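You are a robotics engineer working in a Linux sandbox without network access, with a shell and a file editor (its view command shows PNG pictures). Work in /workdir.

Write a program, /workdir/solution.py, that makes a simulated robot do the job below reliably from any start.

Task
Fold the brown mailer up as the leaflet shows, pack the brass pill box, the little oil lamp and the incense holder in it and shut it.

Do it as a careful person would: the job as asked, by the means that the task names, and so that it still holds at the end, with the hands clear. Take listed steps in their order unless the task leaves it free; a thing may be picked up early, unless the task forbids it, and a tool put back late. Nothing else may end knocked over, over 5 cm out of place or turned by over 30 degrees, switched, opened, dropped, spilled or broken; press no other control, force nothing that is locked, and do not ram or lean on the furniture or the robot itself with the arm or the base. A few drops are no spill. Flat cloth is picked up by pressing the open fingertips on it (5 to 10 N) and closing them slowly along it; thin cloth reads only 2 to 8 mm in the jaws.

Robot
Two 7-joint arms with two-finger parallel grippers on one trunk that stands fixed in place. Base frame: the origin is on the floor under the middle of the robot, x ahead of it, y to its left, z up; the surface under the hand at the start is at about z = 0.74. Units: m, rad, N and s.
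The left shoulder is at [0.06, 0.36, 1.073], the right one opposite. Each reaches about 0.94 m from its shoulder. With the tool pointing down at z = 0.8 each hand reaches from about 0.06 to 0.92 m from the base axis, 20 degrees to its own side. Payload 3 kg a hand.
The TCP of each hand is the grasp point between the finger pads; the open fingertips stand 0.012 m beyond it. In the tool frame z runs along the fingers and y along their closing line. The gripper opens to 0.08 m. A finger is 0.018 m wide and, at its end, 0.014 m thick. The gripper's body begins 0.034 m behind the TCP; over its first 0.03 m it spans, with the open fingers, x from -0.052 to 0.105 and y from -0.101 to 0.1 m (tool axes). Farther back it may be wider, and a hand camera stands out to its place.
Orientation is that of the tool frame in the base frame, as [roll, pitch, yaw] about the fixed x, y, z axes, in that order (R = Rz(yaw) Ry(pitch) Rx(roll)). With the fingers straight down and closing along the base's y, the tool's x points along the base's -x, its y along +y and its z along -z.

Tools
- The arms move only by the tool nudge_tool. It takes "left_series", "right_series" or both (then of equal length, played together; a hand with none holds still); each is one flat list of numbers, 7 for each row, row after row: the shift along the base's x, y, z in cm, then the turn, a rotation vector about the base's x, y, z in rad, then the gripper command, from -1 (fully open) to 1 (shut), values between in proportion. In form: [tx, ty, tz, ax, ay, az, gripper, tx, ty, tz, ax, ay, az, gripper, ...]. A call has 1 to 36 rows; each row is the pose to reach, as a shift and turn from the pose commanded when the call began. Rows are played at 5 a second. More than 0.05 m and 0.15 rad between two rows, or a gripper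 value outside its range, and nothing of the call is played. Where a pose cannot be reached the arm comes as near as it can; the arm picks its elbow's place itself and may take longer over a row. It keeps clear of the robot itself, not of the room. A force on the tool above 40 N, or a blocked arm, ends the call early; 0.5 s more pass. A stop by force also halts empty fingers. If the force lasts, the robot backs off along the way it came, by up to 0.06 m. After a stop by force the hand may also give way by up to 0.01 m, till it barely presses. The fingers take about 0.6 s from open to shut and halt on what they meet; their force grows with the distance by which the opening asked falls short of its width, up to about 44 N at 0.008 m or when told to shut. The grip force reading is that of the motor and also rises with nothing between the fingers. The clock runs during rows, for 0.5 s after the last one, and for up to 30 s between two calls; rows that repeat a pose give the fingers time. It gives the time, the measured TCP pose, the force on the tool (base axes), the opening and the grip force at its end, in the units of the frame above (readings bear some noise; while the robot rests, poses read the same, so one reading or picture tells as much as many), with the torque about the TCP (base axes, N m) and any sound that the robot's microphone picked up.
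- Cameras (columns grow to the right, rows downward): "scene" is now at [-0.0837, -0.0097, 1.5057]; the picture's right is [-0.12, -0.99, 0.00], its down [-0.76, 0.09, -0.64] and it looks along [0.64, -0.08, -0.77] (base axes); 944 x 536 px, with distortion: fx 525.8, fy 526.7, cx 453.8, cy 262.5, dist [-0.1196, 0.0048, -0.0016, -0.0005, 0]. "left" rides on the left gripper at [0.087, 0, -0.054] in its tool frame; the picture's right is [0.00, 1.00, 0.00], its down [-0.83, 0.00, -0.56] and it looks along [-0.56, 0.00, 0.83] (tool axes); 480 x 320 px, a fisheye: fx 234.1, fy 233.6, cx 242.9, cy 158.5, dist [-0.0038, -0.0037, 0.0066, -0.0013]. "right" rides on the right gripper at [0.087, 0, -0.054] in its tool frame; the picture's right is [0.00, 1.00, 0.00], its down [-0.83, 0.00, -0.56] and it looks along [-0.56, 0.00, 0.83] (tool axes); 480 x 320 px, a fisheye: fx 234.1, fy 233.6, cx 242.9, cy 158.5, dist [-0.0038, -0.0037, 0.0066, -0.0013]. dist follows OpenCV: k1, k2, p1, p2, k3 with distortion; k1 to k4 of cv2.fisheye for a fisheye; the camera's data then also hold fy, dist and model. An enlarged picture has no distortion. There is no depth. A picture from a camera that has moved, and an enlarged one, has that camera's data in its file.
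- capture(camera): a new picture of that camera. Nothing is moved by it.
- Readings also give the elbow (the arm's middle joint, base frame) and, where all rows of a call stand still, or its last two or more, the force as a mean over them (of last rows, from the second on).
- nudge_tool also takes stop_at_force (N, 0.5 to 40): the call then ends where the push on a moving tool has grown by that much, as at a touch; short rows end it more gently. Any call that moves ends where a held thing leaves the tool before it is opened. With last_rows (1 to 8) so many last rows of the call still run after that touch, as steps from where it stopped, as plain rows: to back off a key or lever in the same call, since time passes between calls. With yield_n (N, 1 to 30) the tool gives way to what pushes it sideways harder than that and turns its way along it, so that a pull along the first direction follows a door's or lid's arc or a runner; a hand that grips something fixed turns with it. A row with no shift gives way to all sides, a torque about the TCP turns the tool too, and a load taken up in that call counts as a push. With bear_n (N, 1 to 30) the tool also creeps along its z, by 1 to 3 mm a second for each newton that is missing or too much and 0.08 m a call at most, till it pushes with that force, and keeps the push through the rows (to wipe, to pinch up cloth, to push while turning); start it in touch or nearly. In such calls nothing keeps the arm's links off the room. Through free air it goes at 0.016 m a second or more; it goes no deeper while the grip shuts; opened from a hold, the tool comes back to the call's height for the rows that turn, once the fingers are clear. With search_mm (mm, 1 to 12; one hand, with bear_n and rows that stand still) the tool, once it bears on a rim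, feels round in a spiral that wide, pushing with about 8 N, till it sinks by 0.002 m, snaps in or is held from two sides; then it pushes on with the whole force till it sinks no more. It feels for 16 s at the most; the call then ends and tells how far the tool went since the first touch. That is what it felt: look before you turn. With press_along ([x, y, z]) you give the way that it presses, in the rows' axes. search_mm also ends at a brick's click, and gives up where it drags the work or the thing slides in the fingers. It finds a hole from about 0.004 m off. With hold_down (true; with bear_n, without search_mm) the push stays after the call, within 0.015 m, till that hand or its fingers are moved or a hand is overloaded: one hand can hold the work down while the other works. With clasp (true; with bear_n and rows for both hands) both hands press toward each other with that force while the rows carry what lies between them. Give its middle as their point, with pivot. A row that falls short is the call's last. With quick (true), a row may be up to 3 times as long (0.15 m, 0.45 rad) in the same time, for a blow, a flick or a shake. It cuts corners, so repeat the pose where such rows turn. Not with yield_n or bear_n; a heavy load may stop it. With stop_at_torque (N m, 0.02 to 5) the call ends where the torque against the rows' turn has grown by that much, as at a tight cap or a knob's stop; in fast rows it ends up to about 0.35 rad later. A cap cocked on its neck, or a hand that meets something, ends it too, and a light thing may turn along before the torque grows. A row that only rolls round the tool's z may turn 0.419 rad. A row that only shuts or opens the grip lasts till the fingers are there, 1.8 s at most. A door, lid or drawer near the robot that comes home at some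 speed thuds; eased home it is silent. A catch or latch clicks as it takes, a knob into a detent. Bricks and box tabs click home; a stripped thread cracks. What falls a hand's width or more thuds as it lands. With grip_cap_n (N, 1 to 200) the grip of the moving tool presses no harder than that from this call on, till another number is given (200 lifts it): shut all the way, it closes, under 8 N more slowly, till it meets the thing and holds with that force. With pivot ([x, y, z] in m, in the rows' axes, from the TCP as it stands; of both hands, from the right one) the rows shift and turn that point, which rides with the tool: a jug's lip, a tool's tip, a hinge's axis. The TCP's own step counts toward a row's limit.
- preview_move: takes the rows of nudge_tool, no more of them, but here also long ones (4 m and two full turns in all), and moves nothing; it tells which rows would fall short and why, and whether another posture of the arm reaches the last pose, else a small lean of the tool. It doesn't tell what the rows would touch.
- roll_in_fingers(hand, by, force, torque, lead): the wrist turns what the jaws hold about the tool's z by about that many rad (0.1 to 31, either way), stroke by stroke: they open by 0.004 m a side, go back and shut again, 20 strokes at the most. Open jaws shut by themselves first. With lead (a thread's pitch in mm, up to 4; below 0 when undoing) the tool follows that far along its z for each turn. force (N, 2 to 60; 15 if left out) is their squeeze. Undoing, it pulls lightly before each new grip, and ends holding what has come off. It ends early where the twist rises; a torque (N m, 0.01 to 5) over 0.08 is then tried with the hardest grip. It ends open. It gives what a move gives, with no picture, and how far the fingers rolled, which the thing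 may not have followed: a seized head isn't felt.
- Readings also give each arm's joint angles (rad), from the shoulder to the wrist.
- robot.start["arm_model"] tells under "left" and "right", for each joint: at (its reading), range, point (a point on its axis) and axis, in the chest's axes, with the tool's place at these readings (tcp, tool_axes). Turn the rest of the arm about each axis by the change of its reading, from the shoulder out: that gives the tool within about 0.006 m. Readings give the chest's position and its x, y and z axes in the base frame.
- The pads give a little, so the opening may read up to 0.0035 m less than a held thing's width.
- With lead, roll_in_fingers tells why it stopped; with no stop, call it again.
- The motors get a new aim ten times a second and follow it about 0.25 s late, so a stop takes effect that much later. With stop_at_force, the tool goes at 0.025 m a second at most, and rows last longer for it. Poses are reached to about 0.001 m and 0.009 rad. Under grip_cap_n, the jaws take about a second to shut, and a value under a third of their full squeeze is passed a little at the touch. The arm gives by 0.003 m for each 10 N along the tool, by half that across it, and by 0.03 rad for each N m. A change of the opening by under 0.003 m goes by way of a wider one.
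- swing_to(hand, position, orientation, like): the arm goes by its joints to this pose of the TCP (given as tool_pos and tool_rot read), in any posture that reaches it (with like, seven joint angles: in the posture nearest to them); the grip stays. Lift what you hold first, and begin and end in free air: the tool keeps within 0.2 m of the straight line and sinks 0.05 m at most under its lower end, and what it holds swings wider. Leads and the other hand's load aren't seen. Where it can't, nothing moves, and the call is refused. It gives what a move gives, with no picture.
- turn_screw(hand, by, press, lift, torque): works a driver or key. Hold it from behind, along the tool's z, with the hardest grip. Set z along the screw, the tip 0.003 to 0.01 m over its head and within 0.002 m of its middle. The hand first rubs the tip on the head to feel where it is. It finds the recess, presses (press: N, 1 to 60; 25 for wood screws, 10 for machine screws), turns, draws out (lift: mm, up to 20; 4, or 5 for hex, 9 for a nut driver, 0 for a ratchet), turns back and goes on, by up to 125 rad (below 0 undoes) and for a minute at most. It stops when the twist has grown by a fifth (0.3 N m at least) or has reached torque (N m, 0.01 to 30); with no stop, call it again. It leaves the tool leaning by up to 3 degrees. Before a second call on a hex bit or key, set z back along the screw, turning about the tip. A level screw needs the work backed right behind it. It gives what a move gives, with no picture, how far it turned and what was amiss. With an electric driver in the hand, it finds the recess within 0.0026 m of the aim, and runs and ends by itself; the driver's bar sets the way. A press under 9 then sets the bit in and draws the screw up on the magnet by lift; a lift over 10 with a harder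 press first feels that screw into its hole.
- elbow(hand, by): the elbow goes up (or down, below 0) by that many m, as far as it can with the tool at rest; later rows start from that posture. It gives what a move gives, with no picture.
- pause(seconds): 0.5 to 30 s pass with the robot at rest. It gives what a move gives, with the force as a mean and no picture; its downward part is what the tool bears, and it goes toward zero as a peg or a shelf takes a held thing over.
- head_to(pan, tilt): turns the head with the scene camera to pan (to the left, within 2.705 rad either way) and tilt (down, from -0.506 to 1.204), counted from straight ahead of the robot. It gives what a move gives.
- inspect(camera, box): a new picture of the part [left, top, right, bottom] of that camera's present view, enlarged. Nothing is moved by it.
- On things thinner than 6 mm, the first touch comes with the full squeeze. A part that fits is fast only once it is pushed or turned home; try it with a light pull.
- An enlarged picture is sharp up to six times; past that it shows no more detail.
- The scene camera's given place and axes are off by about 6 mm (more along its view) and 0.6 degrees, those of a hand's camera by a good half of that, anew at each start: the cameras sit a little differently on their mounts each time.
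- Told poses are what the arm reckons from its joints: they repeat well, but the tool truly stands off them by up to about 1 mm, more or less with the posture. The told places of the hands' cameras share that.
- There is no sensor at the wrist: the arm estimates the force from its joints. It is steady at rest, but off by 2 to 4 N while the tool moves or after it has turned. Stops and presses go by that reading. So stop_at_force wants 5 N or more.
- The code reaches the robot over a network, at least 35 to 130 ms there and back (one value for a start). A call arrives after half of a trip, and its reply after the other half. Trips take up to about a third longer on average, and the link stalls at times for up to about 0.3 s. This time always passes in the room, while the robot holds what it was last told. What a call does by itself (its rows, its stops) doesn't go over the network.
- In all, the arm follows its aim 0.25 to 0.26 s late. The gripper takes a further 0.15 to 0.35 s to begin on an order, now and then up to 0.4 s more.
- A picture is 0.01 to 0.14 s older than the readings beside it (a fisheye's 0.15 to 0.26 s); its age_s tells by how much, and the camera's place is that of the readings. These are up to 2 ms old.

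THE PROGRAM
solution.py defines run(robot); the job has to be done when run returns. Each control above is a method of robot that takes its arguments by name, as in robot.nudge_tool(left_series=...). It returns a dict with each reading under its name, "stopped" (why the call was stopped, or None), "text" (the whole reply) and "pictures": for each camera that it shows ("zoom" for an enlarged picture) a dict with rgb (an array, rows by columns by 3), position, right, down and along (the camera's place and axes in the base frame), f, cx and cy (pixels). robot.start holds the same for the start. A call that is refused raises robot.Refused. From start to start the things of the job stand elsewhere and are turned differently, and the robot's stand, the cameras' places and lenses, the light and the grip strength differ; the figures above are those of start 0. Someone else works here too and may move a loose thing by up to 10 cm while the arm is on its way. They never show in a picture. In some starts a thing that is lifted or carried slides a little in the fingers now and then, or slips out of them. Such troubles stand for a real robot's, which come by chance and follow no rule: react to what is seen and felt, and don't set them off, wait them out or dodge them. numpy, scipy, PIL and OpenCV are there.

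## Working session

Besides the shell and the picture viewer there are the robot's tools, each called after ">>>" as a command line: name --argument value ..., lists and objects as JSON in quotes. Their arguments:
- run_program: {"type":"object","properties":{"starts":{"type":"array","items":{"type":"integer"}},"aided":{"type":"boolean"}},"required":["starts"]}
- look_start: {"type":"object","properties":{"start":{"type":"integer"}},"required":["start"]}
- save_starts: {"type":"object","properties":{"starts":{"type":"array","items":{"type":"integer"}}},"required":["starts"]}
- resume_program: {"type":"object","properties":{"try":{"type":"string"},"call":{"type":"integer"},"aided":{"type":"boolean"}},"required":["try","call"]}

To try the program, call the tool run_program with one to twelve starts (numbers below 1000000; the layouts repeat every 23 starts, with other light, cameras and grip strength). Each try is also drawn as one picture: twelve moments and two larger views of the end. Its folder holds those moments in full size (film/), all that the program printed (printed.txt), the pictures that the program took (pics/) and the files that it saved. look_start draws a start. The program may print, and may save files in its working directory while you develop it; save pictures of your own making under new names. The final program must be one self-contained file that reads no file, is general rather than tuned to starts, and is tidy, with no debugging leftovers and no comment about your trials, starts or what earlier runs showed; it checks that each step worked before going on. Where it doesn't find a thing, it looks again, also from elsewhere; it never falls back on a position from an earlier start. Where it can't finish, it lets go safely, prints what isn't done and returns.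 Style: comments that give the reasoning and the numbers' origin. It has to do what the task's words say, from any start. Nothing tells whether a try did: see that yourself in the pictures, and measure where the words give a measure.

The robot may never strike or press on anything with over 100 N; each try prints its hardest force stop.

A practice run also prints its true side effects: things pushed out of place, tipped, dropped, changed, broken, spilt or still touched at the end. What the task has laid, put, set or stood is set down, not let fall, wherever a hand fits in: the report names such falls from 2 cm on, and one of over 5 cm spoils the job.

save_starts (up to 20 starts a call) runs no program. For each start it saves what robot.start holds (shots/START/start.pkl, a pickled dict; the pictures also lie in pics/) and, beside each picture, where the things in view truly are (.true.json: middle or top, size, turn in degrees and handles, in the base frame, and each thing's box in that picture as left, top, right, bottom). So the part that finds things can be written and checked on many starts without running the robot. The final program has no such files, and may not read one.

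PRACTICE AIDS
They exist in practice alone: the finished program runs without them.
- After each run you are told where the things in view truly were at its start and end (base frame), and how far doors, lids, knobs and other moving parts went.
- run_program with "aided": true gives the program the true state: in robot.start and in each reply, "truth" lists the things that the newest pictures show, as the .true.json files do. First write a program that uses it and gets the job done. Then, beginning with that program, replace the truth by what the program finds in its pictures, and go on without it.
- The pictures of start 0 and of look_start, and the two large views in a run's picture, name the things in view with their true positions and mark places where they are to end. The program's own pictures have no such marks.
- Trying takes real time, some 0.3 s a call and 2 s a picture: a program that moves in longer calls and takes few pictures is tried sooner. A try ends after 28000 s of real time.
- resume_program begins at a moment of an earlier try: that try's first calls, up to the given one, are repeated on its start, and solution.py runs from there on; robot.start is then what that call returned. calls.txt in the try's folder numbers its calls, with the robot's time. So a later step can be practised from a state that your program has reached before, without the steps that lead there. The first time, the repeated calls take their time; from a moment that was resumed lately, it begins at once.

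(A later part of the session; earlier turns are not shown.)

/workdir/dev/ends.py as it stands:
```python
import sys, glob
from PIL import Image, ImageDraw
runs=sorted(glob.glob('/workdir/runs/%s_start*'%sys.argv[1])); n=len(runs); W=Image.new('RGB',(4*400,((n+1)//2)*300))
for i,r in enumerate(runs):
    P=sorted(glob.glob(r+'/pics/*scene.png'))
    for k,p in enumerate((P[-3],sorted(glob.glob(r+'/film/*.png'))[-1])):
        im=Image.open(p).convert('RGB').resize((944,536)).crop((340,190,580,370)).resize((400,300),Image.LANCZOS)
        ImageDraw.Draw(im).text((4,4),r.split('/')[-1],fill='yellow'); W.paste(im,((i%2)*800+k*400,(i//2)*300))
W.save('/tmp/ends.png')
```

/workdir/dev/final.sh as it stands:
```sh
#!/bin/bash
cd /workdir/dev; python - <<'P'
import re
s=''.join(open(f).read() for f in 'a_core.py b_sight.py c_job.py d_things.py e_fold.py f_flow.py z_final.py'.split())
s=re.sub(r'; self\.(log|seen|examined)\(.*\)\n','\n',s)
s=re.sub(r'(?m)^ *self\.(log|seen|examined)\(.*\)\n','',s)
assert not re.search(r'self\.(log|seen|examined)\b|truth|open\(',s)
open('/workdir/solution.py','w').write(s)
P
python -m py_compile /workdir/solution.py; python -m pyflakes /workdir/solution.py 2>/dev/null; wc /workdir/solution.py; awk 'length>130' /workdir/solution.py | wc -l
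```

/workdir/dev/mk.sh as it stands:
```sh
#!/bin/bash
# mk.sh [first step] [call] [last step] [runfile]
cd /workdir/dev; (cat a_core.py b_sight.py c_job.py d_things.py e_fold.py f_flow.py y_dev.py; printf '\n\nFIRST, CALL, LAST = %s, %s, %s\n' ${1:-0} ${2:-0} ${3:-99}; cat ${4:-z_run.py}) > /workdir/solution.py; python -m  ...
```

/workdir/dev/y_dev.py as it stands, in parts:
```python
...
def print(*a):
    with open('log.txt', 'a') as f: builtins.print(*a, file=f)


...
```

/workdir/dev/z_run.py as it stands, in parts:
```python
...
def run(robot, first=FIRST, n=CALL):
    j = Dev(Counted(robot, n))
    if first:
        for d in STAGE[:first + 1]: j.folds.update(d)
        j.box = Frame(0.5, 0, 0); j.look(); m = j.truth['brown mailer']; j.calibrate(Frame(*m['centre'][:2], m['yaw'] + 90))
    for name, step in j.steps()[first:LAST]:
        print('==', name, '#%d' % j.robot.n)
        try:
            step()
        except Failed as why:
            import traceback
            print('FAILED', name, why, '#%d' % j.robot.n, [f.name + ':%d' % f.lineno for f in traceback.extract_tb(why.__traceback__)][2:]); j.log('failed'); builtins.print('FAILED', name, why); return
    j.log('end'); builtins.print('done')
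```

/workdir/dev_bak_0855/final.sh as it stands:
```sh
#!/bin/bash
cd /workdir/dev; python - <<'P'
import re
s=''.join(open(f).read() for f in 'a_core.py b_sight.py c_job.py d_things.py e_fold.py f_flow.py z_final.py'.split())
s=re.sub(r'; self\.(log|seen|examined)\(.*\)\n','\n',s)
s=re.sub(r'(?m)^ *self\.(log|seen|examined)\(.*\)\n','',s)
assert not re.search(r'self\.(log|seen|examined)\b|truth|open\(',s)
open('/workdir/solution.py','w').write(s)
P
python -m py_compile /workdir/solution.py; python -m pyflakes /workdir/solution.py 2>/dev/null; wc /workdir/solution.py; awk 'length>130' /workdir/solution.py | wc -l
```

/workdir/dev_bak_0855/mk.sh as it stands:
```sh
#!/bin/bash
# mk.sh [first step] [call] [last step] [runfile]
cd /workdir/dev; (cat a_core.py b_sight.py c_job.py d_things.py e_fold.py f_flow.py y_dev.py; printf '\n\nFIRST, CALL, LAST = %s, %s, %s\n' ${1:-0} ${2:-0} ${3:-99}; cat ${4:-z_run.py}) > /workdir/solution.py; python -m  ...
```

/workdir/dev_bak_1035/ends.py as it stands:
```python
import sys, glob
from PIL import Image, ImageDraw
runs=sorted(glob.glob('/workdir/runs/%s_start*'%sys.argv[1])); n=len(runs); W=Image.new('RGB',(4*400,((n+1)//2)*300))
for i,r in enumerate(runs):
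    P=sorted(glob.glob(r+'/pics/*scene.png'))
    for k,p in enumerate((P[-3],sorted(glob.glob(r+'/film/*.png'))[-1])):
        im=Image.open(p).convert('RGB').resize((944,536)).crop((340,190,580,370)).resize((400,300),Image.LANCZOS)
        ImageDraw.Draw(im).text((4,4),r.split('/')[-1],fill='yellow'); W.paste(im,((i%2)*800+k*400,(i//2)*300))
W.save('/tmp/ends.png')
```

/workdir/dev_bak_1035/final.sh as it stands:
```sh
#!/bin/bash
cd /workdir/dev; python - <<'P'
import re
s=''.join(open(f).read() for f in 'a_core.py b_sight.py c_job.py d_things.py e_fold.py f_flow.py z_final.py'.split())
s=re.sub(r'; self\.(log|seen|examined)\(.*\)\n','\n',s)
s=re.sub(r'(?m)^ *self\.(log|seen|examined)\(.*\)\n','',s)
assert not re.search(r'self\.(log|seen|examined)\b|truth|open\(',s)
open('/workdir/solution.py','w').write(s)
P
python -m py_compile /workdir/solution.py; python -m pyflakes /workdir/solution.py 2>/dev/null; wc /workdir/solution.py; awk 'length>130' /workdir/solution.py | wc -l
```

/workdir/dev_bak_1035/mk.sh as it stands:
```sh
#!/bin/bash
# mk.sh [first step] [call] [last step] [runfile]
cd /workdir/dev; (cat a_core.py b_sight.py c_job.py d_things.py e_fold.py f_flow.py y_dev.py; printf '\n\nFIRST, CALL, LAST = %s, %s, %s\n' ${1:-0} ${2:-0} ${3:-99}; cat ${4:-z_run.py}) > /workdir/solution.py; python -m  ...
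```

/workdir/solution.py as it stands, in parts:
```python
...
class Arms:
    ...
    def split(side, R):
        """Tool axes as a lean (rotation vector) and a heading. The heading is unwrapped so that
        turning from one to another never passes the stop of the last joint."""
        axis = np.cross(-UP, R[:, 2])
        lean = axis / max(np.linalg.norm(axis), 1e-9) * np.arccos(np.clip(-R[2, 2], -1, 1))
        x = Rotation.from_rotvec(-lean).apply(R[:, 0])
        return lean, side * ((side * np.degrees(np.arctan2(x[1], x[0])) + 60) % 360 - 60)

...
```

```bash
cd /workdir && python - <<'P'
import glob
run='runs/066_start94'
calls=[l.split()[0] for l in open(run+'/calls.txt') if 'capture' in l]; pics=[p.split('/')[-1] for p in sorted(glob.glob(run+'/pics/*.png')) if '/000_' not in p]
print([(c,p) for c,p in zip(calls,pics) if p[:3] in('228','248','265')])
P
for r in 061_start71 061_start73 061_start75 066_start76 066_start77 066_start82 066_start87 066_start88 066_start91; do (python dev/replay.py runs/$r solution.py > /tmp/n_$r.txt 2>&1; python dev/replay.py runs/$r > /tmp/o_$r.txt 2>&1) & done; wait; for r in 061_start71 061_start73 061_start75 066_start76 066_start77 066_start82 066_start87 066_start88 066_start91; do echo $r new $(grep -c END /tmp/n_$r.txt) $(tail -1 /tmp/n_$r.txt) old $(grep -c END /tmp/o_$r.txt) $(tail -1 /tmp/o_$r.txt); done
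```

```text
[('191', '228_scene.png'), ('211', '248_scene.png'), ('227', '265_scene.png')]
061_start71 new 1 walls [[0.49, 0.0969], [0.4804, -0.0928]] old 1 walls [[0.4605, 0.1053], [0.4684, -0.0845]]
061_start73 new 1 walls [[0.4955, 0.095], [0.4954, -0.095]] old 0 walls [[0.487, 0.1029], [0.486, -0.0871]]
061_start75 new 1 walls [[0.5609, -0.0841], [0.5458, -0.2735]] old 0 walls [[0.4852, 0.1046], [0.4882, -0.0853]]
066_start76 new 1 walls [[0.4494, 0.101], [0.4516, -0.089]] old 0 walls [[0.4469, 0.1014], [0.4465, -0.0886]]
066_start77 new 1 walls [[0.4882, 0.1058], [0.4944, -0.0841]] old 0 walls [[0.4873, 0.1126], [0.4909, -0.0774]]
066_start82 new 1 walls [[0.4915, 0.095], [0.4915, -0.095]] old 0 walls [[0.4904, 0.0981], [0.4889, -0.0919]]
066_start87 new 1 walls [[0.4981, 0.1002], [0.5033, -0.0897]] old 0 walls [[0.5003, 0.1011], [0.5009, -0.0889]]
066_start88 new 1 walls [[0.4903, 0.0922], [0.4914, -0.0978]] old 0 walls [[0.4937, 0.0861], [0.4874, -0.1038]]
066_start91 new 1 walls [[0.4939, 0.0991], [0.4851, -0.0907]] old 0 walls [[0.4893, 0.107], [0.4755, -0.0825]]
```

```bash
cd /workdir && sed -i 's/j.box = Frame(0.5, 0, 0); j.look()/j.camera_rise = 0; j.box = Frame(0.5, 0, 0); j.look()/' dev/z_run.py && dev/mk.sh 6 211 7
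```

```text
(no output)
```

>>> resume_program --try "066_start94" --call 211 --aided true

```text
start 94: the program ran to its end; ended at 744 s after 78 calls; force stops 0; side effects: none; picture: runs/067_start94/film.png
truly, at the start (base frame, m): brown mailer middle [0.559, 0.051, 0.741], turned -92.0 degrees; brass pill box middle [0.521, 0.329, 0.751], turned 59.0 degrees; brown mailer inside top [0.563, 0.051, 0.743], turned -92.0 degrees; little oil lamp middle [0.717, -0.14, 0.75], turned -138.0 degrees; incense holder middle [0.607, -0.264, 0.751], turned -165.0 degrees; brown mailer right inner wall middle [0.553, -0.148, 0.741], turned to 0.0 degrees (shut 90.0, open 0.0); brown mailer left inner wall middle [0.564, 0.25, 0.741], turned to 0.0 degrees (shut 90.0, open 0.0); brown mailer right wall top middle [0.554, -0.114, 0.741], turned to 0.0 degrees (shut 90.0, open 0.0); brown mailer right back ear middle [0.642, -0.071, 0.741], turned to 0.0 degrees (shut 90.0, open 0.0); brown mailer left wall top middle [0.563, 0.216, 0.741], turned to 0.0 degrees (shut 90.0, open 0.0); brown mailer right outer wall middle [0.555, -0.079, 0.741], turned to -0.0 degrees (shut 90.0, open 0.0); brown mailer right lid wing middle [0.73, -0.064, 0.741], turned to 0.0 degrees (shut 90.0, open 0.0); brown mailer left outer wall middle [0.562, 0.181, 0.741], turned to -0.0 degrees (shut 90.0, open 0.0); brown mailer left back ear middle [0.649, 0.169, 0.741], turned to 0.0 degrees (shut 90.0, open 0.0); brown mailer left front ear middle [0.475, 0.174, 0.741], turned to -0.0 degrees (shut 90.0, open 0.0); brown mailer left lid wing middle [0.737, 0.157, 0.741], turned to 0.0 degrees (shut 90.0, open 0.0)
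truly, at the end (base frame, m): brown mailer middle [0.49, 0.005, 0.741], turned -88.0 degrees; brass pill box middle [0.489, 0.046, 0.754], turned 60.0 degrees; brown mailer inside top [0.494, 0.005, 0.743], turned -88.0 degrees; little oil lamp middle [0.486, -0.036, 0.753], turned -90.0 degrees; incense holder middle [0.47, 0.005, 0.754], turned -171.0 degrees; lantern column middle [0.612, -0.73, 0.8], turned -90.0 degrees; lantern column middle [0.612, -0.78, 0.8], turned -90.0 degrees; lantern column middle [0.612, -0.83, 0.8], turned -90.0 degrees; pierced brass panel middle [0.748, -0.753, 0.799], turned -30.0 degrees; brown mailer left lid wing middle [0.543, 0.117, 0.86], turned to 1.1 degrees (shut 90.0, open 0.0); lantern column middle [0.612, -0.88, 0.8], turned -90.0 degrees; column board middle [0.612, -0.855, 0.754], turned -90.0 degrees; brown mailer right lid wing middle [0.547, -0.103, 0.86], turned to 4.6 degrees (shut 90.0, open 0.0); brown mailer left wall top middle [0.487, 0.1, 0.805], turned to 89.0 degrees (shut 90.0, open 0.0)
truly, parts that move: brown mailer right inner wall turns from 90 (shut) to 0 (open) degrees: 0 at the start, 0 to 111.5 on the way, 90.5 at the end; brown mailer left inner wall turns from 90 (shut) to 0 (open) degrees: 0 at the start, 0 to 118.8 on the way, 90.4 at the end; brown mailer right wall top turns from 90 (shut) to 0 (open) degrees: 0 at the start, 0 to 99.5 on the way, 88.8 at the end; brown mailer right back ear turns from 90 (shut) to 0 (open) degrees: 0 at the start, -1.4 to 127.7 on the way, 89.5 at the end; brown mailer left wall top turns from 90 (shut) to 0 (open) degrees: 0 at the start, -0.6 to 99.2 on the way, 89 at the end; brown mailer right outer wall turns from 90 (shut) to 0 (open) degrees: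 -0 at the start, -0 to 90.4 on the way, 89.6 at the end; brown mailer right lid wing turns from 90 (shut) to 0 (open) degrees: 0 at the start, 0 to 17.6 on the way, 4.6 at the end; brown mailer left outer wall turns from 90 (shut) to 0 (open) degrees: -0 at the start, -0 to 90.4 on the way, 89.6 at the end
done
```

```bash
cd /workdir; cut -c1-130 runs/067_start94/log.txt; bash dev/final.sh
```

```text
seen 0.480,0.006,0.9 share 0.99 err -10.1,4.2,-0.1 #213 q [0.2, -0.7, 0.6, -1.1]
seen 0.490,0.002,1.0 share 9.00 err 0.0,0.0,0.0 #213 q [0.2, -0.7, 0.6, -1.1]
== packing #213
seen 0.490,0.002,0.8 share 0.99 err 0.1,0.2,-0.2 lid=0 #220 q [0.2, -0.7, 0.6, -1.1]
exam incense holder True [0.477, -0.266] cam [-1.5, -1.9] err [0.8, 0.5]
gripped incense holder | l F0,0,-1 w80 q-0.3/0.7 r F1,-1,2 w39 q0.8/0.2 | box 0,0 y0  bw=90 fw=89 liw=90 rbe=90 rfe=90 riw=90 rlw=
!! #230 nudge_tool stopped in row 9 (right hand): the held thing left the tool; the commanded pose is now the measured one []
trying again: stopped in row 9 (right hand): the held thing left the tool; the commanded pose is now the measured one
seen 0.490,0.003,0.7 share 0.98 err 0.1,0.2,-0.3 lid=0 #234 q [0.2, -0.7, 0.7, -1.2]
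seen 0.490,0.009,1.5 share 0.98 err -0.4,0.4,-0.5 lid=0 #241 q [0.2, -0.7, 0.6, -1.1]
exam incense holder True [0.481, -0.257] cam [-1.7, -1.6] err [1.1, 0.8]
gripped incense holder | l F0,-1,-1 w80 q-0.3/0.7 r F2,0,1 w39 q0.8/0.3 | box 0,0 y1  #248
down | l F-1,2,-2 w80 q-0.3/0.7 r F1,-2,-1 w39 q0.6/0.5 | box 0,0 y1  lfe=90 low=90 lwt=89 #252
seen 0.489,0.009,1.5 share 0.99 err -0.6,0.2,-0.5 lid=0 #257 q [0.2, -0.7, 0.7, -1.2]
exam oil lamp True [0.721, -0.33] cam [-1.7, -1.6] err [2.8, 0.9]
gripped oil lamp | l F-2,2,1 w80 q-0.3/0.7 r F0,0,-1 w41 q-1.0/0.9 | box 1,0 y1  #264
down | l F0,-1,-1 w80 q-0.3/0.7 r F1,-1,0 w41 q-1.2/0.8 | box 1,0 y1  #268
seen 0.490,0.002,1.4 share 0.98 err -0.4,0.0,-0.6 lid=0 #273 q [0.2, -0.7, 0.9, -1.4]
exam pill box True [0.562, 0.365] cam [0.7, -3.6] err [-0.2, 1.2]
gripped pill box | l F0,0,0 w44 q0.4/0.3 r F1,0,1 w80 q-1.1/1.2 | box 0,0 y1  #280
down | l F3,-1,0 w44 q0.3/0.4 r F-1,1,0 w80 q-1.1/1.2 | box 0,0 y1  #284
seen 0.489,0.006,1.3 share 0.99 err -0.7,0.6,-0.7 lid=-0 #289 q [0.4, -0.9, 0.9, -1.4]
end | l F0,1,-1 w80 q-0.4/0.7 r F0,0,0 w80 q-1.1/1.2 | box 1,-1 y1  #289
 1272  9165 71280 /workdir/solution.py
0
```

```bash
cd /workdir && bash dev/final.sh && cp solution.py dev/final_068.py; grep -n "view_scene\|truth\|self.log" solution.py
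```

```text
 1272  9165 71280 /workdir/solution.py
0
```

>>> run_program --starts '[107,117,92,93,74,79,80,86,90,106]'

```text
start 107: the program ran to its end; ended at 769 s after 265 calls; force stops 1, the hardest at 40 N; side effects: none; picture: runs/068_start107/film.png
truly, at the start (base frame, m): brown mailer middle [0.488, 0.048, 0.741], turned -82.0 degrees; brass pill box middle [0.493, 0.496, 0.751], turned 161.0 degrees; brown mailer inside top [0.492, 0.048, 0.743], turned -82.0 degrees; little oil lamp middle [0.666, -0.26, 0.75], turned -53.0 degrees; incense holder middle [0.575, -0.29, 0.751], turned -3.0 degrees; brown mailer right inner wall middle [0.516, -0.149, 0.741], turned to 0.0 degrees (shut 90.0, open 0.0); brown mailer right wall top middle [0.511, -0.115, 0.741], turned to 0.0 degrees (shut 90.0, open 0.0); brown mailer right back ear middle [0.591, -0.059, 0.741], turned to 0.0 degrees (shut 90.0, open 0.0); brown mailer right outer wall middle [0.506, -0.081, 0.741], turned to -0.0 degrees (shut 90.0, open 0.0); brown mailer left inner wall middle [0.461, 0.245, 0.741], turned to 0.0 degrees (shut 90.0, open 0.0); brown mailer left wall top middle [0.465, 0.211, 0.741], turned to 0.0 degrees (shut 90.0, open 0.0); brown mailer right lid wing middle [0.677, -0.037, 0.741], turned to 0.0 degrees (shut 90.0, open 0.0); brown mailer left back ear middle [0.557, 0.179, 0.741], turned to 0.0 degrees (shut 90.0, open 0.0); brown mailer left outer wall middle [0.47, 0.177, 0.741], turned to -0.0 degrees (shut 90.0, open 0.0); brown mailer left lid wing middle [0.646, 0.181, 0.741], turned to 0.0 degrees (shut 90.0, open 0.0); brown mailer right front ear middle [0.419, -0.083, 0.741], turned to -0.0 degrees (shut 90.0, open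 0.0)
truly, at the end (base frame, m): lantern column middle [0.612, -0.73, 0.8], turned -90.0 degrees; lantern column middle [0.612, -0.78, 0.8], turned -90.0 degrees; lantern column middle [0.612, -0.83, 0.8], turned -90.0 degrees; pierced brass panel middle [0.748, -0.753, 0.799], turned -30.0 degrees; lantern column middle [0.612, -0.88, 0.8], turned -90.0 degrees; column board middle [0.612, -0.855, 0.754], turned -90.0 degrees
truly, parts that move: brown mailer right inner wall turns from 90 (shut) to 0 (open) degrees: 0 at the start, 0 to 112.4 on the way, 93.7 at the end; brown mailer right wall top turns from 90 (shut) to 0 (open) degrees: 0 at the start, -0.1 to 99.4 on the way, 85.6 at the end; brown mailer right back ear turns from 90 (shut) to 0 (open) degrees: 0 at the start, -2 to 129.4 on the way, 89.5 at the end; brown mailer right outer wall turns from 90 (shut) to 0 (open) degrees: -0 at the start, -0 to 90.4 on the way, 89.6 at the end; brown mailer left inner wall turns from 90 (shut) to 0 (open) degrees: 0 at the start, 0 to 119.2 on the way, 90.9 at the end; brown mailer left wall top turns from 90 (shut) to 0 (open) degrees: 0 at the start, -0.5 to 99.2 on the way, 88.5 at the end; brown mailer right lid wing turns from 90 (shut) to 0 (open) degrees: 0 at the start, 0 to 155.7 on the way, 92.1 at the end; brown mailer left back ear turns from 90 (shut) to 0 (open) degrees: 0 at the start, -2 to 127.1 on the way, 89.5 at the end
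The mailer is folded, packed and shut.

start 117: the program ran to its end; ended at 798 s after 288 calls; force stops 0; side effects: none; picture: runs/068_start117/film.png
truly, at the start (base frame, m): brown mailer middle [0.559, 0.051, 0.741], turned -92.0 degrees; brass pill box middle [0.521, 0.329, 0.751], turned 59.0 degrees; brown mailer inside top [0.563, 0.051, 0.743], turned -92.0 degrees; little oil lamp middle [0.717, -0.14, 0.75], turned -138.0 degrees; incense holder middle [0.607, -0.264, 0.751], turned -165.0 degrees; brown mailer left inner wall middle [0.564, 0.25, 0.741], turned to 0.0 degrees (shut 90.0, open 0.0); brown mailer left wall top middle [0.563, 0.216, 0.741], turned to 0.0 degrees (shut 90.0, open 0.0); brown mailer left outer wall middle [0.562, 0.181, 0.741], turned to -0.0 degrees (shut 90.0, open 0.0); brown mailer left front ear middle [0.475, 0.174, 0.741], turned to -0.0 degrees (shut 90.0, open 0.0); brown mailer left back ear middle [0.649, 0.169, 0.741], turned to 0.0 degrees (shut 90.0, open 0.0); brown mailer right inner wall middle [0.553, -0.148, 0.741], turned to 0.0 degrees (shut 90.0, open 0.0); brown mailer right wall top middle [0.554, -0.114, 0.741], turned to 0.0 degrees (shut 90.0, open 0.0); brown mailer right outer wall middle [0.555, -0.079, 0.741], turned to -0.0 degrees (shut 90.0, open 0.0); brown mailer right back ear middle [0.642, -0.071, 0.741], turned to 0.0 degrees (shut 90.0, open 0.0); brown mailer front wall middle [0.471, 0.054, 0.741], turned to 0.0 degrees (shut 90.0, open 0.0); brown mailer left lid wing middle [0.737, 0.157, 0.741], turned to 0.0 degrees (shut 90.0, open 0.0)
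truly, at the end (base frame, m): lantern column middle [0.612, -0.73, 0.8], turned -90.0 degrees; lantern column middle [0.612, -0.78, 0.8], turned -90.0 degrees; lantern column middle [0.612, -0.83, 0.8], turned -90.0 degrees; pierced brass panel middle [0.748, -0.753, 0.799], turned -30.0 degrees; lantern column middle [0.612, -0.88, 0.8], turned -90.0 degrees; column board middle [0.612, -0.855, 0.754], turned -90.0 degrees; brown mailer left wall top middle [0.491, 0.107, 0.805], turned to 86.8 degrees (shut 90.0, open 0.0); brown mailer left outer wall middle [0.491, 0.11, 0.773], turned to 89.6 degrees (shut 90.0, open 0.0)
truly, parts that move: brown mailer left inner wall turns from 90 (shut) to 0 (open) degrees: 0 at the start, 0 to 110.4 on the way, 92.6 at the end; brown mailer left wall top turns from 90 (shut) to 0 (open) degrees: 0 at the start, -0.5 to 98.9 on the way, 86.8 at the end; brown mailer left outer wall turns from 90 (shut) to 0 (open) degrees: -0 at the start, -0 to 90.4 on the way, 89.6 at the end; brown mailer left front ear turns from 90 (shut) to 0 (open) degrees: -0 at the start, -25.5 to 135.8 on the way, 89.5 at the end; brown mailer left back ear turns from 90 (shut) to 0 (open) degrees: 0 at the start, -1.3 to 124.7 on the way, 89.5 at the end; brown mailer right inner wall turns from 90 (shut) to 0 (open) degrees: 0 at the start, 0 to 110.4 on the way, 90.3 at the end; brown mailer right wall top turns from 90 (shut) to 0 (open) degrees: 0 at the start, -0.1 to 98.9 on the way, 89.1 at the end; brown mailer right outer wall turns from 90 (shut) to 0 (open) degrees: -0 at the start, -0 to 90.4 on the way, 89.6 at the end
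The mailer is folded, packed and shut.

start 92: the program ran to its end; ended at 745 s after 265 calls; force stops 0; side effects: none; picture: runs/068_start92/film.png
truly, at the start (base frame, m): brown mailer middle [0.576, -0.053, 0.741], turned -120.0 degrees; brass pill box middle [0.589, 0.255, 0.751], turned 118.0 degrees; brown mailer inside top [0.58, -0.055, 0.743], turned -120.0 degrees; little oil lamp middle [0.495, -0.425, 0.75], turned -58.0 degrees; incense holder middle [0.576, -0.482, 0.751], turned 134.0 degrees; brown mailer left front ear middle [0.56, 0.094, 0.741], turned to -0.0 degrees (shut 90.0, open 0.0); brown mailer left outer wall middle [0.64, 0.06, 0.741], turned to -0.0 degrees (shut 90.0, open 0.0); brown mailer left wall top middle [0.658, 0.09, 0.741], turned to 0.0 degrees (shut 90.0, open 0.0); brown mailer left inner wall middle [0.674, 0.12, 0.741], turned to 0.0 degrees (shut 90.0, open 0.0); brown mailer front wall middle [0.5, -0.01, 0.741], turned to 0.0 degrees (shut 90.0, open 0.0); brown mailer left back ear middle [0.711, 0.008, 0.741], turned to 0.0 degrees (shut 90.0, open 0.0); brown mailer back wall middle [0.653, -0.097, 0.741], turned to -0.0 degrees (shut 90.0, open 0.0); brown mailer right inner wall middle [0.478, -0.226, 0.741], turned to 0.0 degrees (shut 90.0, open 0.0); brown mailer right front ear middle [0.442, -0.115, 0.741], turned to -0.0 degrees (shut 90.0, open 0.0); brown mailer right wall top middle [0.495, -0.197, 0.741], turned to 0.0 degrees (shut 90.0, open 0.0); brown mailer left lid wing middle [0.783, -0.044, 0.741], turned to 0.0 degrees (shut 90.0, open 0.0)
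truly, at the end (base frame, m): lantern column middle [0.612, -0.88, 0.8], turned -90.0 degrees; brown mailer left wall top middle [0.487, 0.098, 0.805], turned to 89.0 degrees (shut 90.0, open 0.0)
truly, parts that move: brown mailer left front ear turns from 90 (shut) to 0 (open) degrees: -0 at the start, -27.5 to 138.9 on the way, 89.5 at the end; brown mailer left outer wall turns from 90 (shut) to 0 (open) degrees: -0 at the start, -0 to 90.4 on the way, 89.6 at the end; brown mailer left wall top turns from 90 (shut) to 0 (open) degrees: 0 at the start, -0.6 to 99.3 on the way, 89 at the end; brown mailer left inner wall turns from 90 (shut) to 0 (open) degrees: 0 at the start, 0 to 117.4 on the way, 90.4 at the end; brown mailer front wall turns from 90 (shut) to 0 (open) degrees: 0 at the start, 0 to 146.3 on the way, 89.1 at the end; brown mailer left back ear turns from 90 (shut) to 0 (open) degrees: 0 at the start, -1.8 to 128.3 on the way, 89.5 at the end; brown mailer back wall turns from 90 (shut) to 0 (open) degrees: -0 at the start, -0 to 95 on the way, 91.2 at the end; brown mailer right inner wall turns from 90 (shut) to 0 (open) degrees: 0 at the start, 0 to 111.3 on the way, 94.7 at the end
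The mailer is folded, packed and shut.

start 93: the program ran to its end; ended at 797 s after 273 calls; force stops 0; side effects: none; picture: runs/068_start93/film.png
truly, at the start (base frame, m): brown mailer middle [0.517, -0.133, 0.741], turned -103.0 degrees; brass pill box middle [0.74, 0.131, 0.751], turned -74.0 degrees; brown mailer inside top [0.521, -0.134, 0.743], turned -103.0 degrees; little oil lamp middle [0.628, -0.457, 0.75], turned -168.0 degrees; incense holder middle [0.757, -0.34, 0.751], turned -7.0 degrees; brown mailer left front ear middle [0.459, 0.003, 0.741], turned to -0.0 degrees (shut 90.0, open 0.0); brown mailer left inner wall middle [0.561, 0.061, 0.741], turned to 0.0 degrees (shut 90.0, open 0.0); brown mailer left wall top middle [0.553, 0.028, 0.741], turned to 0.0 degrees (shut 90.0, open 0.0); brown mailer right inner wall middle [0.473, -0.328, 0.741], turned to 0.0 degrees (shut 90.0, open 0.0); brown mailer left outer wall middle [0.546, -0.007, 0.741], turned to -0.0 degrees (shut 90.0, open 0.0); brown mailer right wall top middle [0.481, -0.294, 0.741], turned to 0.0 degrees (shut 90.0, open 0.0); brown mailer right outer wall middle [0.489, -0.26, 0.741], turned to -0.0 degrees (shut 90.0, open 0.0); brown mailer right front ear middle [0.406, -0.231, 0.741], turned to -0.0 degrees (shut 90.0, open 0.0); brown mailer left back ear middle [0.628, -0.035, 0.741], turned to 0.0 degrees (shut 90.0, open 0.0); brown mailer right back ear middle [0.575, -0.269, 0.741], turned to 0.0 degrees (shut 90.0, open 0.0); brown mailer front wall middle [0.432, -0.114, 0.741], turned to 0.0 degrees (shut 90.0, open 0.0)
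truly, at the end (base frame, m): lantern column middle [0.612, -0.88, 0.8], turned -90.0 degrees; brown mailer left wall top middle [0.495, 0.099, 0.805], turned to 88.4 degrees (shut 90.0, open 0.0)
truly, parts that move: brown mailer left front ear turns from 90 (shut) to 0 (open) degrees: -0 at the start, -25.8 to 136.6 on the way, 89.5 at the end; brown mailer left inner wall turns from 90 (shut) to 0 (open) degrees: 0 at the start, 0 to 115.5 on the way, 90.9 at the end; brown mailer left wall top turns from 90 (shut) to 0 (open) degrees: 0 at the start, -0.5 to 99.3 on the way, 88.4 at the end; brown mailer right inner wall turns from 90 (shut) to 0 (open) degrees: 0 at the start, 0 to 111 on the way, 91.8 at the end; brown mailer left outer wall turns from 90 (shut) to 0 (open) degrees: -0 at the start, -0 to 90.4 on the way, 89.6 at the end; brown mailer right wall top turns from 90 (shut) to 0 (open) degrees: 0 at the start, 0 to 99.2 on the way, 87.6 at the end; brown mailer right outer wall turns from 90 (shut) to 0 (open) degrees: -0 at the start, -0 to 90.4 on the way, 89.6 at the end; brown mailer right front ear turns from 90 (shut) to 0 (open) degrees: -0 at the start, -25.8 to 140.9 on the way, 89.5 at the end
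The mailer is folded, packed and shut.

start 74: the program ran to its end; ended at 807 s after 294 calls; force stops 0; side effects: none; picture: runs/068_start74/film.png
truly, at the start (base frame, m): brown mailer middle [0.578, 0.006, 0.741], turned -107.0 degrees; brass pill box middle [0.595, 0.326, 0.751], turned 152.0 degrees; brown mailer inside top [0.582, 0.004, 0.743], turned -107.0 degrees; little oil lamp middle [0.689, -0.304, 0.75], turned -96.0 degrees; incense holder middle [0.512, -0.33, 0.751], turned 86.0 degrees; brown mailer left inner wall middle [0.636, 0.196, 0.741], turned to 0.0 degrees (shut 90.0, open 0.0); brown mailer right inner wall middle [0.519, -0.185, 0.741], turned to 0.0 degrees (shut 90.0, open 0.0); brown mailer right back ear middle [0.625, -0.134, 0.741], turned to 0.0 degrees (shut 90.0, open 0.0); brown mailer left wall top middle [0.626, 0.163, 0.741], turned to 0.0 degrees (shut 90.0, open 0.0); brown mailer right wall top middle [0.529, -0.152, 0.741], turned to 0.0 degrees (shut 90.0, open 0.0); brown mailer right lid wing middle [0.713, -0.151, 0.741], turned to 0.0 degrees (shut 90.0, open 0.0); brown mailer right outer wall middle [0.54, -0.119, 0.741], turned to -0.0 degrees (shut 90.0, open 0.0); brown mailer left outer wall middle [0.616, 0.13, 0.741], turned to -0.0 degrees (shut 90.0, open 0.0); brown mailer left front ear middle [0.53, 0.146, 0.741], turned to -0.0 degrees (shut 90.0, open 0.0); brown mailer left back ear middle [0.696, 0.095, 0.741], turned to 0.0 degrees (shut 90.0, open 0.0); brown mailer right front ear middle [0.46, -0.084, 0.741], turned to -0.0 degrees (shut 90.0, open 0.0)
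truly, at the end (base frame, m): lantern column middle [0.662, -0.83, 0.8], turned -90.0 degrees
truly, parts that move: brown mailer left inner wall turns from 90 (shut) to 0 (open) degrees: 0 at the start, 0 to 118.8 on the way, 96 at the end; brown mailer right inner wall turns from 90 (shut) to 0 (open) degrees: 0 at the start, 0 to 110.9 on the way, 91.8 at the end; brown mailer right back ear turns from 90 (shut) to 0 (open) degrees: 0 at the start, -1.6 to 129.3 on the way, 89.5 at the end; brown mailer left wall top turns from 90 (shut) to 0 (open) degrees: 0 at the start, -0.5 to 99.2 on the way, 83.3 at the end; brown mailer right wall top turns from 90 (shut) to 0 (open) degrees: 0 at the start, 0 to 99.3 on the way, 87.5 at the end; brown mailer right lid wing turns from 90 (shut) to 0 (open) degrees: 0 at the start, 0 to 155.1 on the way, 91.5 at the end; brown mailer right outer wall turns from 90 (shut) to 0 (open) degrees: -0 at the start, -0 to 90.4 on the way, 89.6 at the end; brown mailer left outer wall turns from 90 (shut) to 0 (open) degrees: -0 at the start, -0 to 90.4 on the way, 89.6 at the end
The mailer is folded, packed and shut.

start 79: the program ran to its end; ended at 793 s after 280 calls; force stops 1, the hardest at 40 N; side effects: none; picture: runs/068_start79/film.png
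truly, at the start (base frame, m): brown mailer middle [0.489, 0.057, 0.741], turned -95.0 degrees; brass pill box middle [0.589, 0.342, 0.751], turned -9.0 degrees; brown mailer inside top [0.493, 0.057, 0.743], turned -95.0 degrees; little oil lamp middle [0.454, -0.278, 0.75], turned 154.0 degrees; incense holder middle [0.388, -0.138, 0.751], turned -106.0 degrees; brown mailer left inner wall middle [0.507, 0.255, 0.741], turned to 0.0 degrees (shut 90.0, open 0.0); brown mailer left wall top middle [0.504, 0.221, 0.741], turned to 0.0 degrees (shut 90.0, open 0.0); brown mailer left back ear middle [0.586, 0.169, 0.741], turned to 0.0 degrees (shut 90.0, open 0.0); brown mailer left outer wall middle [0.501, 0.186, 0.741], turned to -0.0 degrees (shut 90.0, open 0.0); brown mailer left lid wing middle [0.673, 0.151, 0.741], turned to 0.0 degrees (shut 90.0, open 0.0); brown mailer left front ear middle [0.413, 0.184, 0.741], turned to -0.0 degrees (shut 90.0, open 0.0); brown mailer right inner wall middle [0.471, -0.141, 0.741], turned to 0.0 degrees (shut 90.0, open 0.0); brown mailer right back ear middle [0.564, -0.07, 0.741], turned to 0.0 degrees (shut 90.0, open 0.0); brown mailer right wall top middle [0.474, -0.107, 0.741], turned to 0.0 degrees (shut 90.0, open 0.0); brown mailer right outer wall middle [0.477, -0.073, 0.741], turned to -0.0 degrees (shut 90.0, open 0.0); brown mailer right lid wing middle [0.653, -0.069, 0.741], turned to 0.0 degrees (shut 90.0, open 0.0)
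truly, at the end (base frame, m): lantern column middle [0.562, -0.78, 0.8], turned -90.0 degrees; lantern column middle [0.562, -0.83, 0.8], turned -90.0 degrees; lantern column middle [0.562, -0.88, 0.8], turned -90.0 degrees; pierced brass panel middle [0.698, -0.803, 0.799], turned -30.0 degrees; brown mailer left wall top middle [0.432, 0.102, 0.805], turned to 80.6 degrees (shut 90.0, open 0.0); brown mailer left outer wall middle [0.432, 0.105, 0.773], turned to 89.6 degrees (shut 90.0, open 0.0)
truly, parts that move: brown mailer left inner wall turns from 90 (shut) to 0 (open) degrees: 0 at the start, 0 to 119.2 on the way, 98.7 at the end; brown mailer left wall top turns from 90 (shut) to 0 (open) degrees: 0 at the start, -0.6 to 99 on the way, 80.6 at the end; brown mailer left back ear turns from 90 (shut) to 0 (open) degrees: 0 at the start, -2.2 to 128.2 on the way, 89.5 at the end; brown mailer left outer wall turns from 90 (shut) to 0 (open) degrees: -0 at the start, -0 to 90.4 on the way, 89.6 at the end; brown mailer left lid wing turns from 90 (shut) to 0 (open) degrees: 0 at the start, 0 to 155.2 on the way, 91.9 at the end; brown mailer left front ear turns from 90 (shut) to 0 (open) degrees: -0 at the start, -22.3 to 138.6 on the way, 89.5 at the end; brown mailer right inner wall turns from 90 (shut) to 0 (open) degrees: 0 at the start, 0 to 111.9 on the way, 91.1 at the end; brown mailer right back ear turns from 90 (shut) to 0 (open) degrees: 0 at the start, -2.2 to 128.2 on the way, 89.5 at the end
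The mailer is folded, packed and shut.

start 80: the program ran to its end; ended at 791 s after 283 calls; force stops 0; side effects: none; picture: runs/068_start80/film.png
truly, at the start (base frame, m): brown mailer middle [0.549, 0.103, 0.741], turned -117.0 degrees; brass pill box middle [0.667, 0.399, 0.751], turned 68.0 degrees; brown mailer inside top [0.552, 0.102, 0.743], turned -117.0 degrees; little oil lamp middle [0.545, -0.181, 0.75], turned 33.0 degrees; incense holder middle [0.624, -0.218, 0.751], turned 51.0 degrees; brown mailer left front ear middle [0.525, 0.249, 0.741], turned to -0.0 degrees (shut 90.0, open 0.0); brown mailer left outer wall middle [0.607, 0.219, 0.741], turned to -0.0 degrees (shut 90.0, open 0.0); brown mailer left wall top middle [0.623, 0.251, 0.741], turned to 0.0 degrees (shut 90.0, open 0.0); brown mailer left inner wall middle [0.638, 0.281, 0.741], turned to 0.0 degrees (shut 90.0, open 0.0); brown mailer left back ear middle [0.68, 0.172, 0.741], turned to 0.0 degrees (shut 90.0, open 0.0); brown mailer front wall middle [0.47, 0.143, 0.741], turned to 0.0 degrees (shut 90.0, open 0.0); brown mailer right lid wing middle [0.655, -0.074, 0.741], turned to 0.0 degrees (shut 90.0, open 0.0); brown mailer right back ear middle [0.572, -0.043, 0.741], turned to 0.0 degrees (shut 90.0, open 0.0); brown mailer right inner wall middle [0.459, -0.075, 0.741], turned to 0.0 degrees (shut 90.0, open 0.0); brown mailer right wall top middle [0.475, -0.044, 0.741], turned to 0.0 degrees (shut 90.0, open 0.0); brown mailer back wall middle [0.627, 0.064, 0.741], turned to -0.0 degrees (shut 90.0, open 0.0)
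truly, at the end (base frame, m): lantern column middle [0.612, -0.73, 0.8], turned -90.0 degrees; lantern column middle [0.612, -0.78, 0.8], turned -90.0 degrees; lantern column middle [0.612, -0.83, 0.8], turned -90.0 degrees; pierced brass panel middle [0.748, -0.753, 0.799], turned -30.0 degrees; lantern column middle [0.612, -0.88, 0.8], turned -90.0 degrees; column board middle [0.612, -0.855, 0.754], turned -90.0 degrees; brown mailer left wall top middle [0.496, 0.107, 0.805], turned to 89.0 degrees (shut 90.0, open 0.0); brown mailer left outer wall middle [0.496, 0.11, 0.773], turned to 89.6 degrees (shut 90.0, open 0.0)
truly, parts that move: brown mailer left front ear turns from 90 (shut) to 0 (open) degrees: -0 at the start, -24.7 to 137.3 on the way, 89.5 at the end; brown mailer left outer wall turns from 90 (shut) to 0 (open) degrees: -0 at the start, -0 to 90.4 on the way, 89.6 at the end; brown mailer left wall top turns from 90 (shut) to 0 (open) degrees: 0 at the start, -0.6 to 99 on the way, 89 at the end; brown mailer left inner wall turns from 90 (shut) to 0 (open) degrees: 0 at the start, 0 to 109.3 on the way, 90.3 at the end; brown mailer left back ear turns from 90 (shut) to 0 (open) degrees: 0 at the start, -1.4 to 127.1 on the way, 89.5 at the end; brown mailer front wall turns from 90 (shut) to 0 (open) degrees: 0 at the start, 0 to 145.3 on the way, 89.1 at the end; brown mailer right lid wing turns from 90 (shut) to 0 (open) degrees: 0 at the start, 0 to 159.2 on the way, 94.3 at the end; brown mailer right back ear turns from 90 (shut) to 0 (open) degrees: 0 at the start, -1.4 to 130.4 on the way, 89.5 at the end
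trying again: the fingers missed the incense holder
The mailer is folded, packed and shut.

start 86: the program ran to its end; ended at 812 s after 298 calls; force stops 1, the hardest at 40 N; side effects: none; picture: runs/068_start86/film.png
truly, at the start (base frame, m): brown mailer middle [0.445, 0.047, 0.741], turned -77.0 degrees; brass pill box middle [0.493, 0.33, 0.751], turned -109.0 degrees; brown mailer inside top [0.448, 0.048, 0.743], turned -77.0 degrees; little oil lamp middle [0.636, -0.243, 0.75], turned 165.0 degrees; incense holder middle [0.405, -0.184, 0.751], turned 43.0 degrees; brown mailer left lid wing middle [0.589, 0.194, 0.741], turned to 0.0 degrees (shut 90.0, open 0.0); brown mailer tuck flap middle [0.695, 0.106, 0.741], turned to -0.0 degrees (shut 90.0, open 0.0); brown mailer lid middle [0.614, 0.087, 0.741], turned to -0.0 degrees (shut 90.0, open 0.0); brown mailer left back ear middle [0.501, 0.184, 0.741], turned to 0.0 degrees (shut 90.0, open 0.0); brown mailer right inner wall middle [0.49, -0.147, 0.741], turned to 0.0 degrees (shut 90.0, open 0.0); brown mailer back wall middle [0.53, 0.067, 0.741], turned to -0.0 degrees (shut 90.0, open 0.0); brown mailer right wall top middle [0.482, -0.114, 0.741], turned to 0.0 degrees (shut 90.0, open 0.0); brown mailer left outer wall middle [0.415, 0.174, 0.741], turned to -0.0 degrees (shut 90.0, open 0.0); brown mailer left wall top middle [0.407, 0.207, 0.741], turned to 0.0 degrees (shut 90.0, open 0.0); brown mailer right back ear middle [0.556, -0.05, 0.741], turned to 0.0 degrees (shut 90.0, open 0.0); brown mailer right lid wing middle [0.64, -0.02, 0.741], turned to 0.0 degrees (shut 90.0, open 0.0)
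truly, at the end (base frame, m): lantern column middle [0.562, -0.78, 0.8], turned -90.0 degrees; lantern column middle [0.562, -0.83, 0.8], turned -90.0 degrees; lantern column middle [0.562, -0.88, 0.8], turned -90.0 degrees; pierced brass panel middle [0.698, -0.803, 0.799], turned -30.0 degrees; brown mailer left wall top middle [0.441, 0.103, 0.805], turned to 86.9 degrees (shut 90.0, open 0.0); brown mailer left outer wall middle [0.442, 0.106, 0.773], turned to 89.6 degrees (shut 90.0, open 0.0)
truly, parts that move: brown mailer left lid wing turns from 90 (shut) to 0 (open) degrees: 0 at the start, 0 to 157.4 on the way, 93 at the end; brown mailer tuck flap turns from 90 (shut) to 0 (open) degrees: -0 at the start, -1 to 116.4 on the way, 88.4 at the end; brown mailer lid turns from 90 (shut) to 0 (open) degrees: -0 at the start, -0.1 to 91.2 on the way, 91.2 at the end; brown mailer left back ear turns from 90 (shut) to 0 (open) degrees: 0 at the start, -1.7 to 126.9 on the way, 89.5 at the end; brown mailer right inner wall turns from 90 (shut) to 0 (open) degrees: 0 at the start, 0 to 111.9 on the way, 90.5 at the end; brown mailer back wall turns from 90 (shut) to 0 (open) degrees: -0 at the start, -0 to 94.3 on the way, 91.2 at the end; brown mailer right wall top turns from 90 (shut) to 0 (open) degrees: 0 at the start, -0.1 to 99.2 on the way, 88.8 at the end; brown mailer left outer wall turns from 90 (shut) to 0 (open) degrees: -0 at the start, -0 to 90.4 on the way, 89.6 at the end
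trying again: the fingers missed the incense holder
The mailer is folded, packed and shut.

start 90: the program ran to its end; ended at 840 s after 294 calls; force stops 0; side effects: none; picture: runs/068_start90/film.png
truly, at the start (base frame, m): brown mailer middle [0.596, -0.064, 0.741], turned -66.0 degrees; brass pill box middle [0.777, 0.247, 0.751], turned -5.0 degrees; brown mailer inside top [0.599, -0.063, 0.743], turned -66.0 degrees; little oil lamp middle [0.757, -0.176, 0.75], turned -39.0 degrees; incense holder middle [0.841, -0.16, 0.751], turned -106.0 degrees; brown mailer left inner wall middle [0.516, 0.118, 0.741], turned to 0.0 degrees (shut 90.0, open 0.0); brown mailer right front ear middle [0.564, -0.209, 0.741], turned to -0.0 degrees (shut 90.0, open 0.0); brown mailer left wall top middle [0.53, 0.087, 0.741], turned to 0.0 degrees (shut 90.0, open 0.0); brown mailer left back ear middle [0.627, 0.08, 0.741], turned to 0.0 degrees (shut 90.0, open 0.0); brown mailer left lid wing middle [0.712, 0.106, 0.741], turned to 0.0 degrees (shut 90.0, open 0.0); brown mailer left outer wall middle [0.544, 0.055, 0.741], turned to -0.0 degrees (shut 90.0, open 0.0); brown mailer right wall top middle [0.662, -0.216, 0.741], turned to 0.0 degrees (shut 90.0, open 0.0); brown mailer right inner wall middle [0.675, -0.247, 0.741], turned to 0.0 degrees (shut 90.0, open 0.0); brown mailer right outer wall middle [0.648, -0.184, 0.741], turned to -0.0 degrees (shut 90.0, open 0.0); brown mailer front wall middle [0.515, -0.099, 0.741], turned to 0.0 degrees (shut 90.0, open 0.0); brown mailer left front ear middle [0.468, 0.011, 0.741], turned to -0.0 degrees (shut 90.0, open 0.0)
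truly, at the end (base frame, m): lantern column middle [0.662, -0.78, 0.8], turned -90.0 degrees; lantern column middle [0.662, -0.83, 0.8], turned -90.0 degrees; brown mailer left wall top middle [0.536, 0.107, 0.805], turned to 89.4 degrees (shut 90.0, open 0.0)
truly, parts that move: brown mailer left inner wall turns from 90 (shut) to 0 (open) degrees: 0 at the start, 0 to 98.9 on the way, 89.9 at the end; brown mailer right front ear turns from 90 (shut) to 0 (open) degrees: -0 at the start, -26 to 140.9 on the way, 89.5 at the end; brown mailer left wall top turns from 90 (shut) to 0 (open) degrees: 0 at the start, -0.5 to 99.2 on the way, 89.4 at the end; brown mailer left back ear turns from 90 (shut) to 0 (open) degrees: 0 at the start, -1.8 to 128.3 on the way, 89.5 at the end; brown mailer left lid wing turns from 90 (shut) to 0 (open) degrees: 0 at the start, 0 to 158 on the way, 93.4 at the end; brown mailer left outer wall turns from 90 (shut) to 0 (open) degrees: -0 at the start, -0 to 90.4 on the way, 89.6 at the end; brown mailer right wall top turns from 90 (shut) to 0 (open) degrees: 0 at the start, 0 to 99.3 on the way, 85.2 at the end; brown mailer right inner wall turns from 90 (shut) to 0 (open) degrees: 0 at the start, 0 to 111.3 on the way, 94.1 at the end
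The mailer is folded, packed and shut.

start 106: the program ran to its end; ended at 97 s after 51 calls; force stops 0; side effects: none; picture: runs/068_start106/film.png
truly, at the start (base frame, m): brown mailer middle [0.55, -0.094, 0.741], turned -91.0 degrees; brass pill box middle [0.497, 0.211, 0.751], turned 107.0 degrees; brown mailer inside top [0.554, -0.094, 0.743], turned -91.0 degrees; little oil lamp middle [0.605, -0.428, 0.75], turned -88.0 degrees; incense holder middle [0.764, -0.279, 0.751], turned 145.0 degrees; brown mailer right front ear middle [0.461, -0.213, 0.741], turned to -0.0 degrees (shut 90.0, open 0.0); brown mailer right inner wall middle [0.546, -0.293, 0.741], turned to 0.0 degrees (shut 90.0, open 0.0); brown mailer right wall top middle [0.547, -0.259, 0.741], turned to 0.0 degrees (shut 90.0, open 0.0); brown mailer right outer wall middle [0.547, -0.224, 0.741], turned to -0.0 degrees (shut 90.0, open 0.0); brown mailer left inner wall middle [0.553, 0.105, 0.741], turned to 0.0 degrees (shut 90.0, open 0.0); brown mailer left wall top middle [0.553, 0.07, 0.741], turned to 0.0 degrees (shut 90.0, open 0.0); brown mailer left outer wall middle [0.552, 0.036, 0.741], turned to -0.0 degrees (shut 90.0, open 0.0); brown mailer left back ear middle [0.638, 0.024, 0.741], turned to 0.0 degrees (shut 90.0, open 0.0); brown mailer left front ear middle [0.465, 0.027, 0.741], turned to -0.0 degrees (shut 90.0, open 0.0); brown mailer left lid wing middle [0.726, 0.013, 0.741], turned to 0.0 degrees (shut 90.0, open 0.0); brown mailer front wall middle [0.462, -0.093, 0.741], turned to -0.0 degrees (shut 90.0, open 0.0)
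truly, at the end (base frame, m): brown mailer middle [0.55, -0.094, 0.741], turned -91.0 degrees; brass pill box middle [0.621, 0.329, 0.751], turned 107.0 degrees; brown mailer inside top [0.554, -0.094, 0.743], turned -91.0 degrees; little oil lamp middle [0.605, -0.428, 0.75], turned -88.0 degrees; incense holder middle [0.764, -0.33, 0.751], turned 145.0 degrees; brown mailer right inner wall middle [0.546, -0.293, 0.741], turned to 0.0 degrees (shut 90.0, open 0.0); brown mailer right wall top middle [0.547, -0.259, 0.741], turned to 0.0 degrees (shut 90.0, open 0.0); brown mailer right front ear middle [0.461, -0.213, 0.741], turned to -0.0 degrees (shut 90.0, open 0.0); brown mailer right outer wall middle [0.547, -0.224, 0.741], turned to -0.0 degrees (shut 90.0, open 0.0); brown mailer right back ear middle [0.634, -0.216, 0.741], turned to 0.0 degrees (shut 90.0, open 0.0)
truly, parts that move: brown mailer right front ear turns from 90 (shut) to 0 (open) degrees: -0 at the start, -0 to -0 on the way, -0 at the end; brown mailer right inner wall turns from 90 (shut) to 0 (open) degrees: 0 at the start, 0 to 0 on the way, 0 at the end; brown mailer right wall top turns from 90 (shut) to 0 (open) degrees: 0 at the start, 0 to 0 on the way, 0 at the end; brown mailer right outer wall turns from 90 (shut) to 0 (open) degrees: -0 at the start, -0 to -0 on the way, -0 at the end; brown mailer left inner wall turns from 90 (shut) to 0 (open) degrees: 0 at the start, 0 to 0 on the way, 0 at the end; brown mailer left wall top turns from 90 (shut) to 0 (open) degrees: 0 at the start, 0 to 0 on the way, 0 at the end; brown mailer left outer wall turns from 90 (shut) to 0 (open) degrees: -0 at the start, -0 to -0 on the way, -0 at the end; brown mailer left back ear turns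 from 90 (shut) to 0 (open) degrees: 0 at the start, 0 to 0 on the way, 0 at the end
trying again: a pose is out of reach
Gave up: the mailer is not to be seen in the shape that it should have - not done: lining up the blank, the front wall, the back wall, the ears, the right wall, the left wall, packing, the wings, the flap, shutting the lid
```

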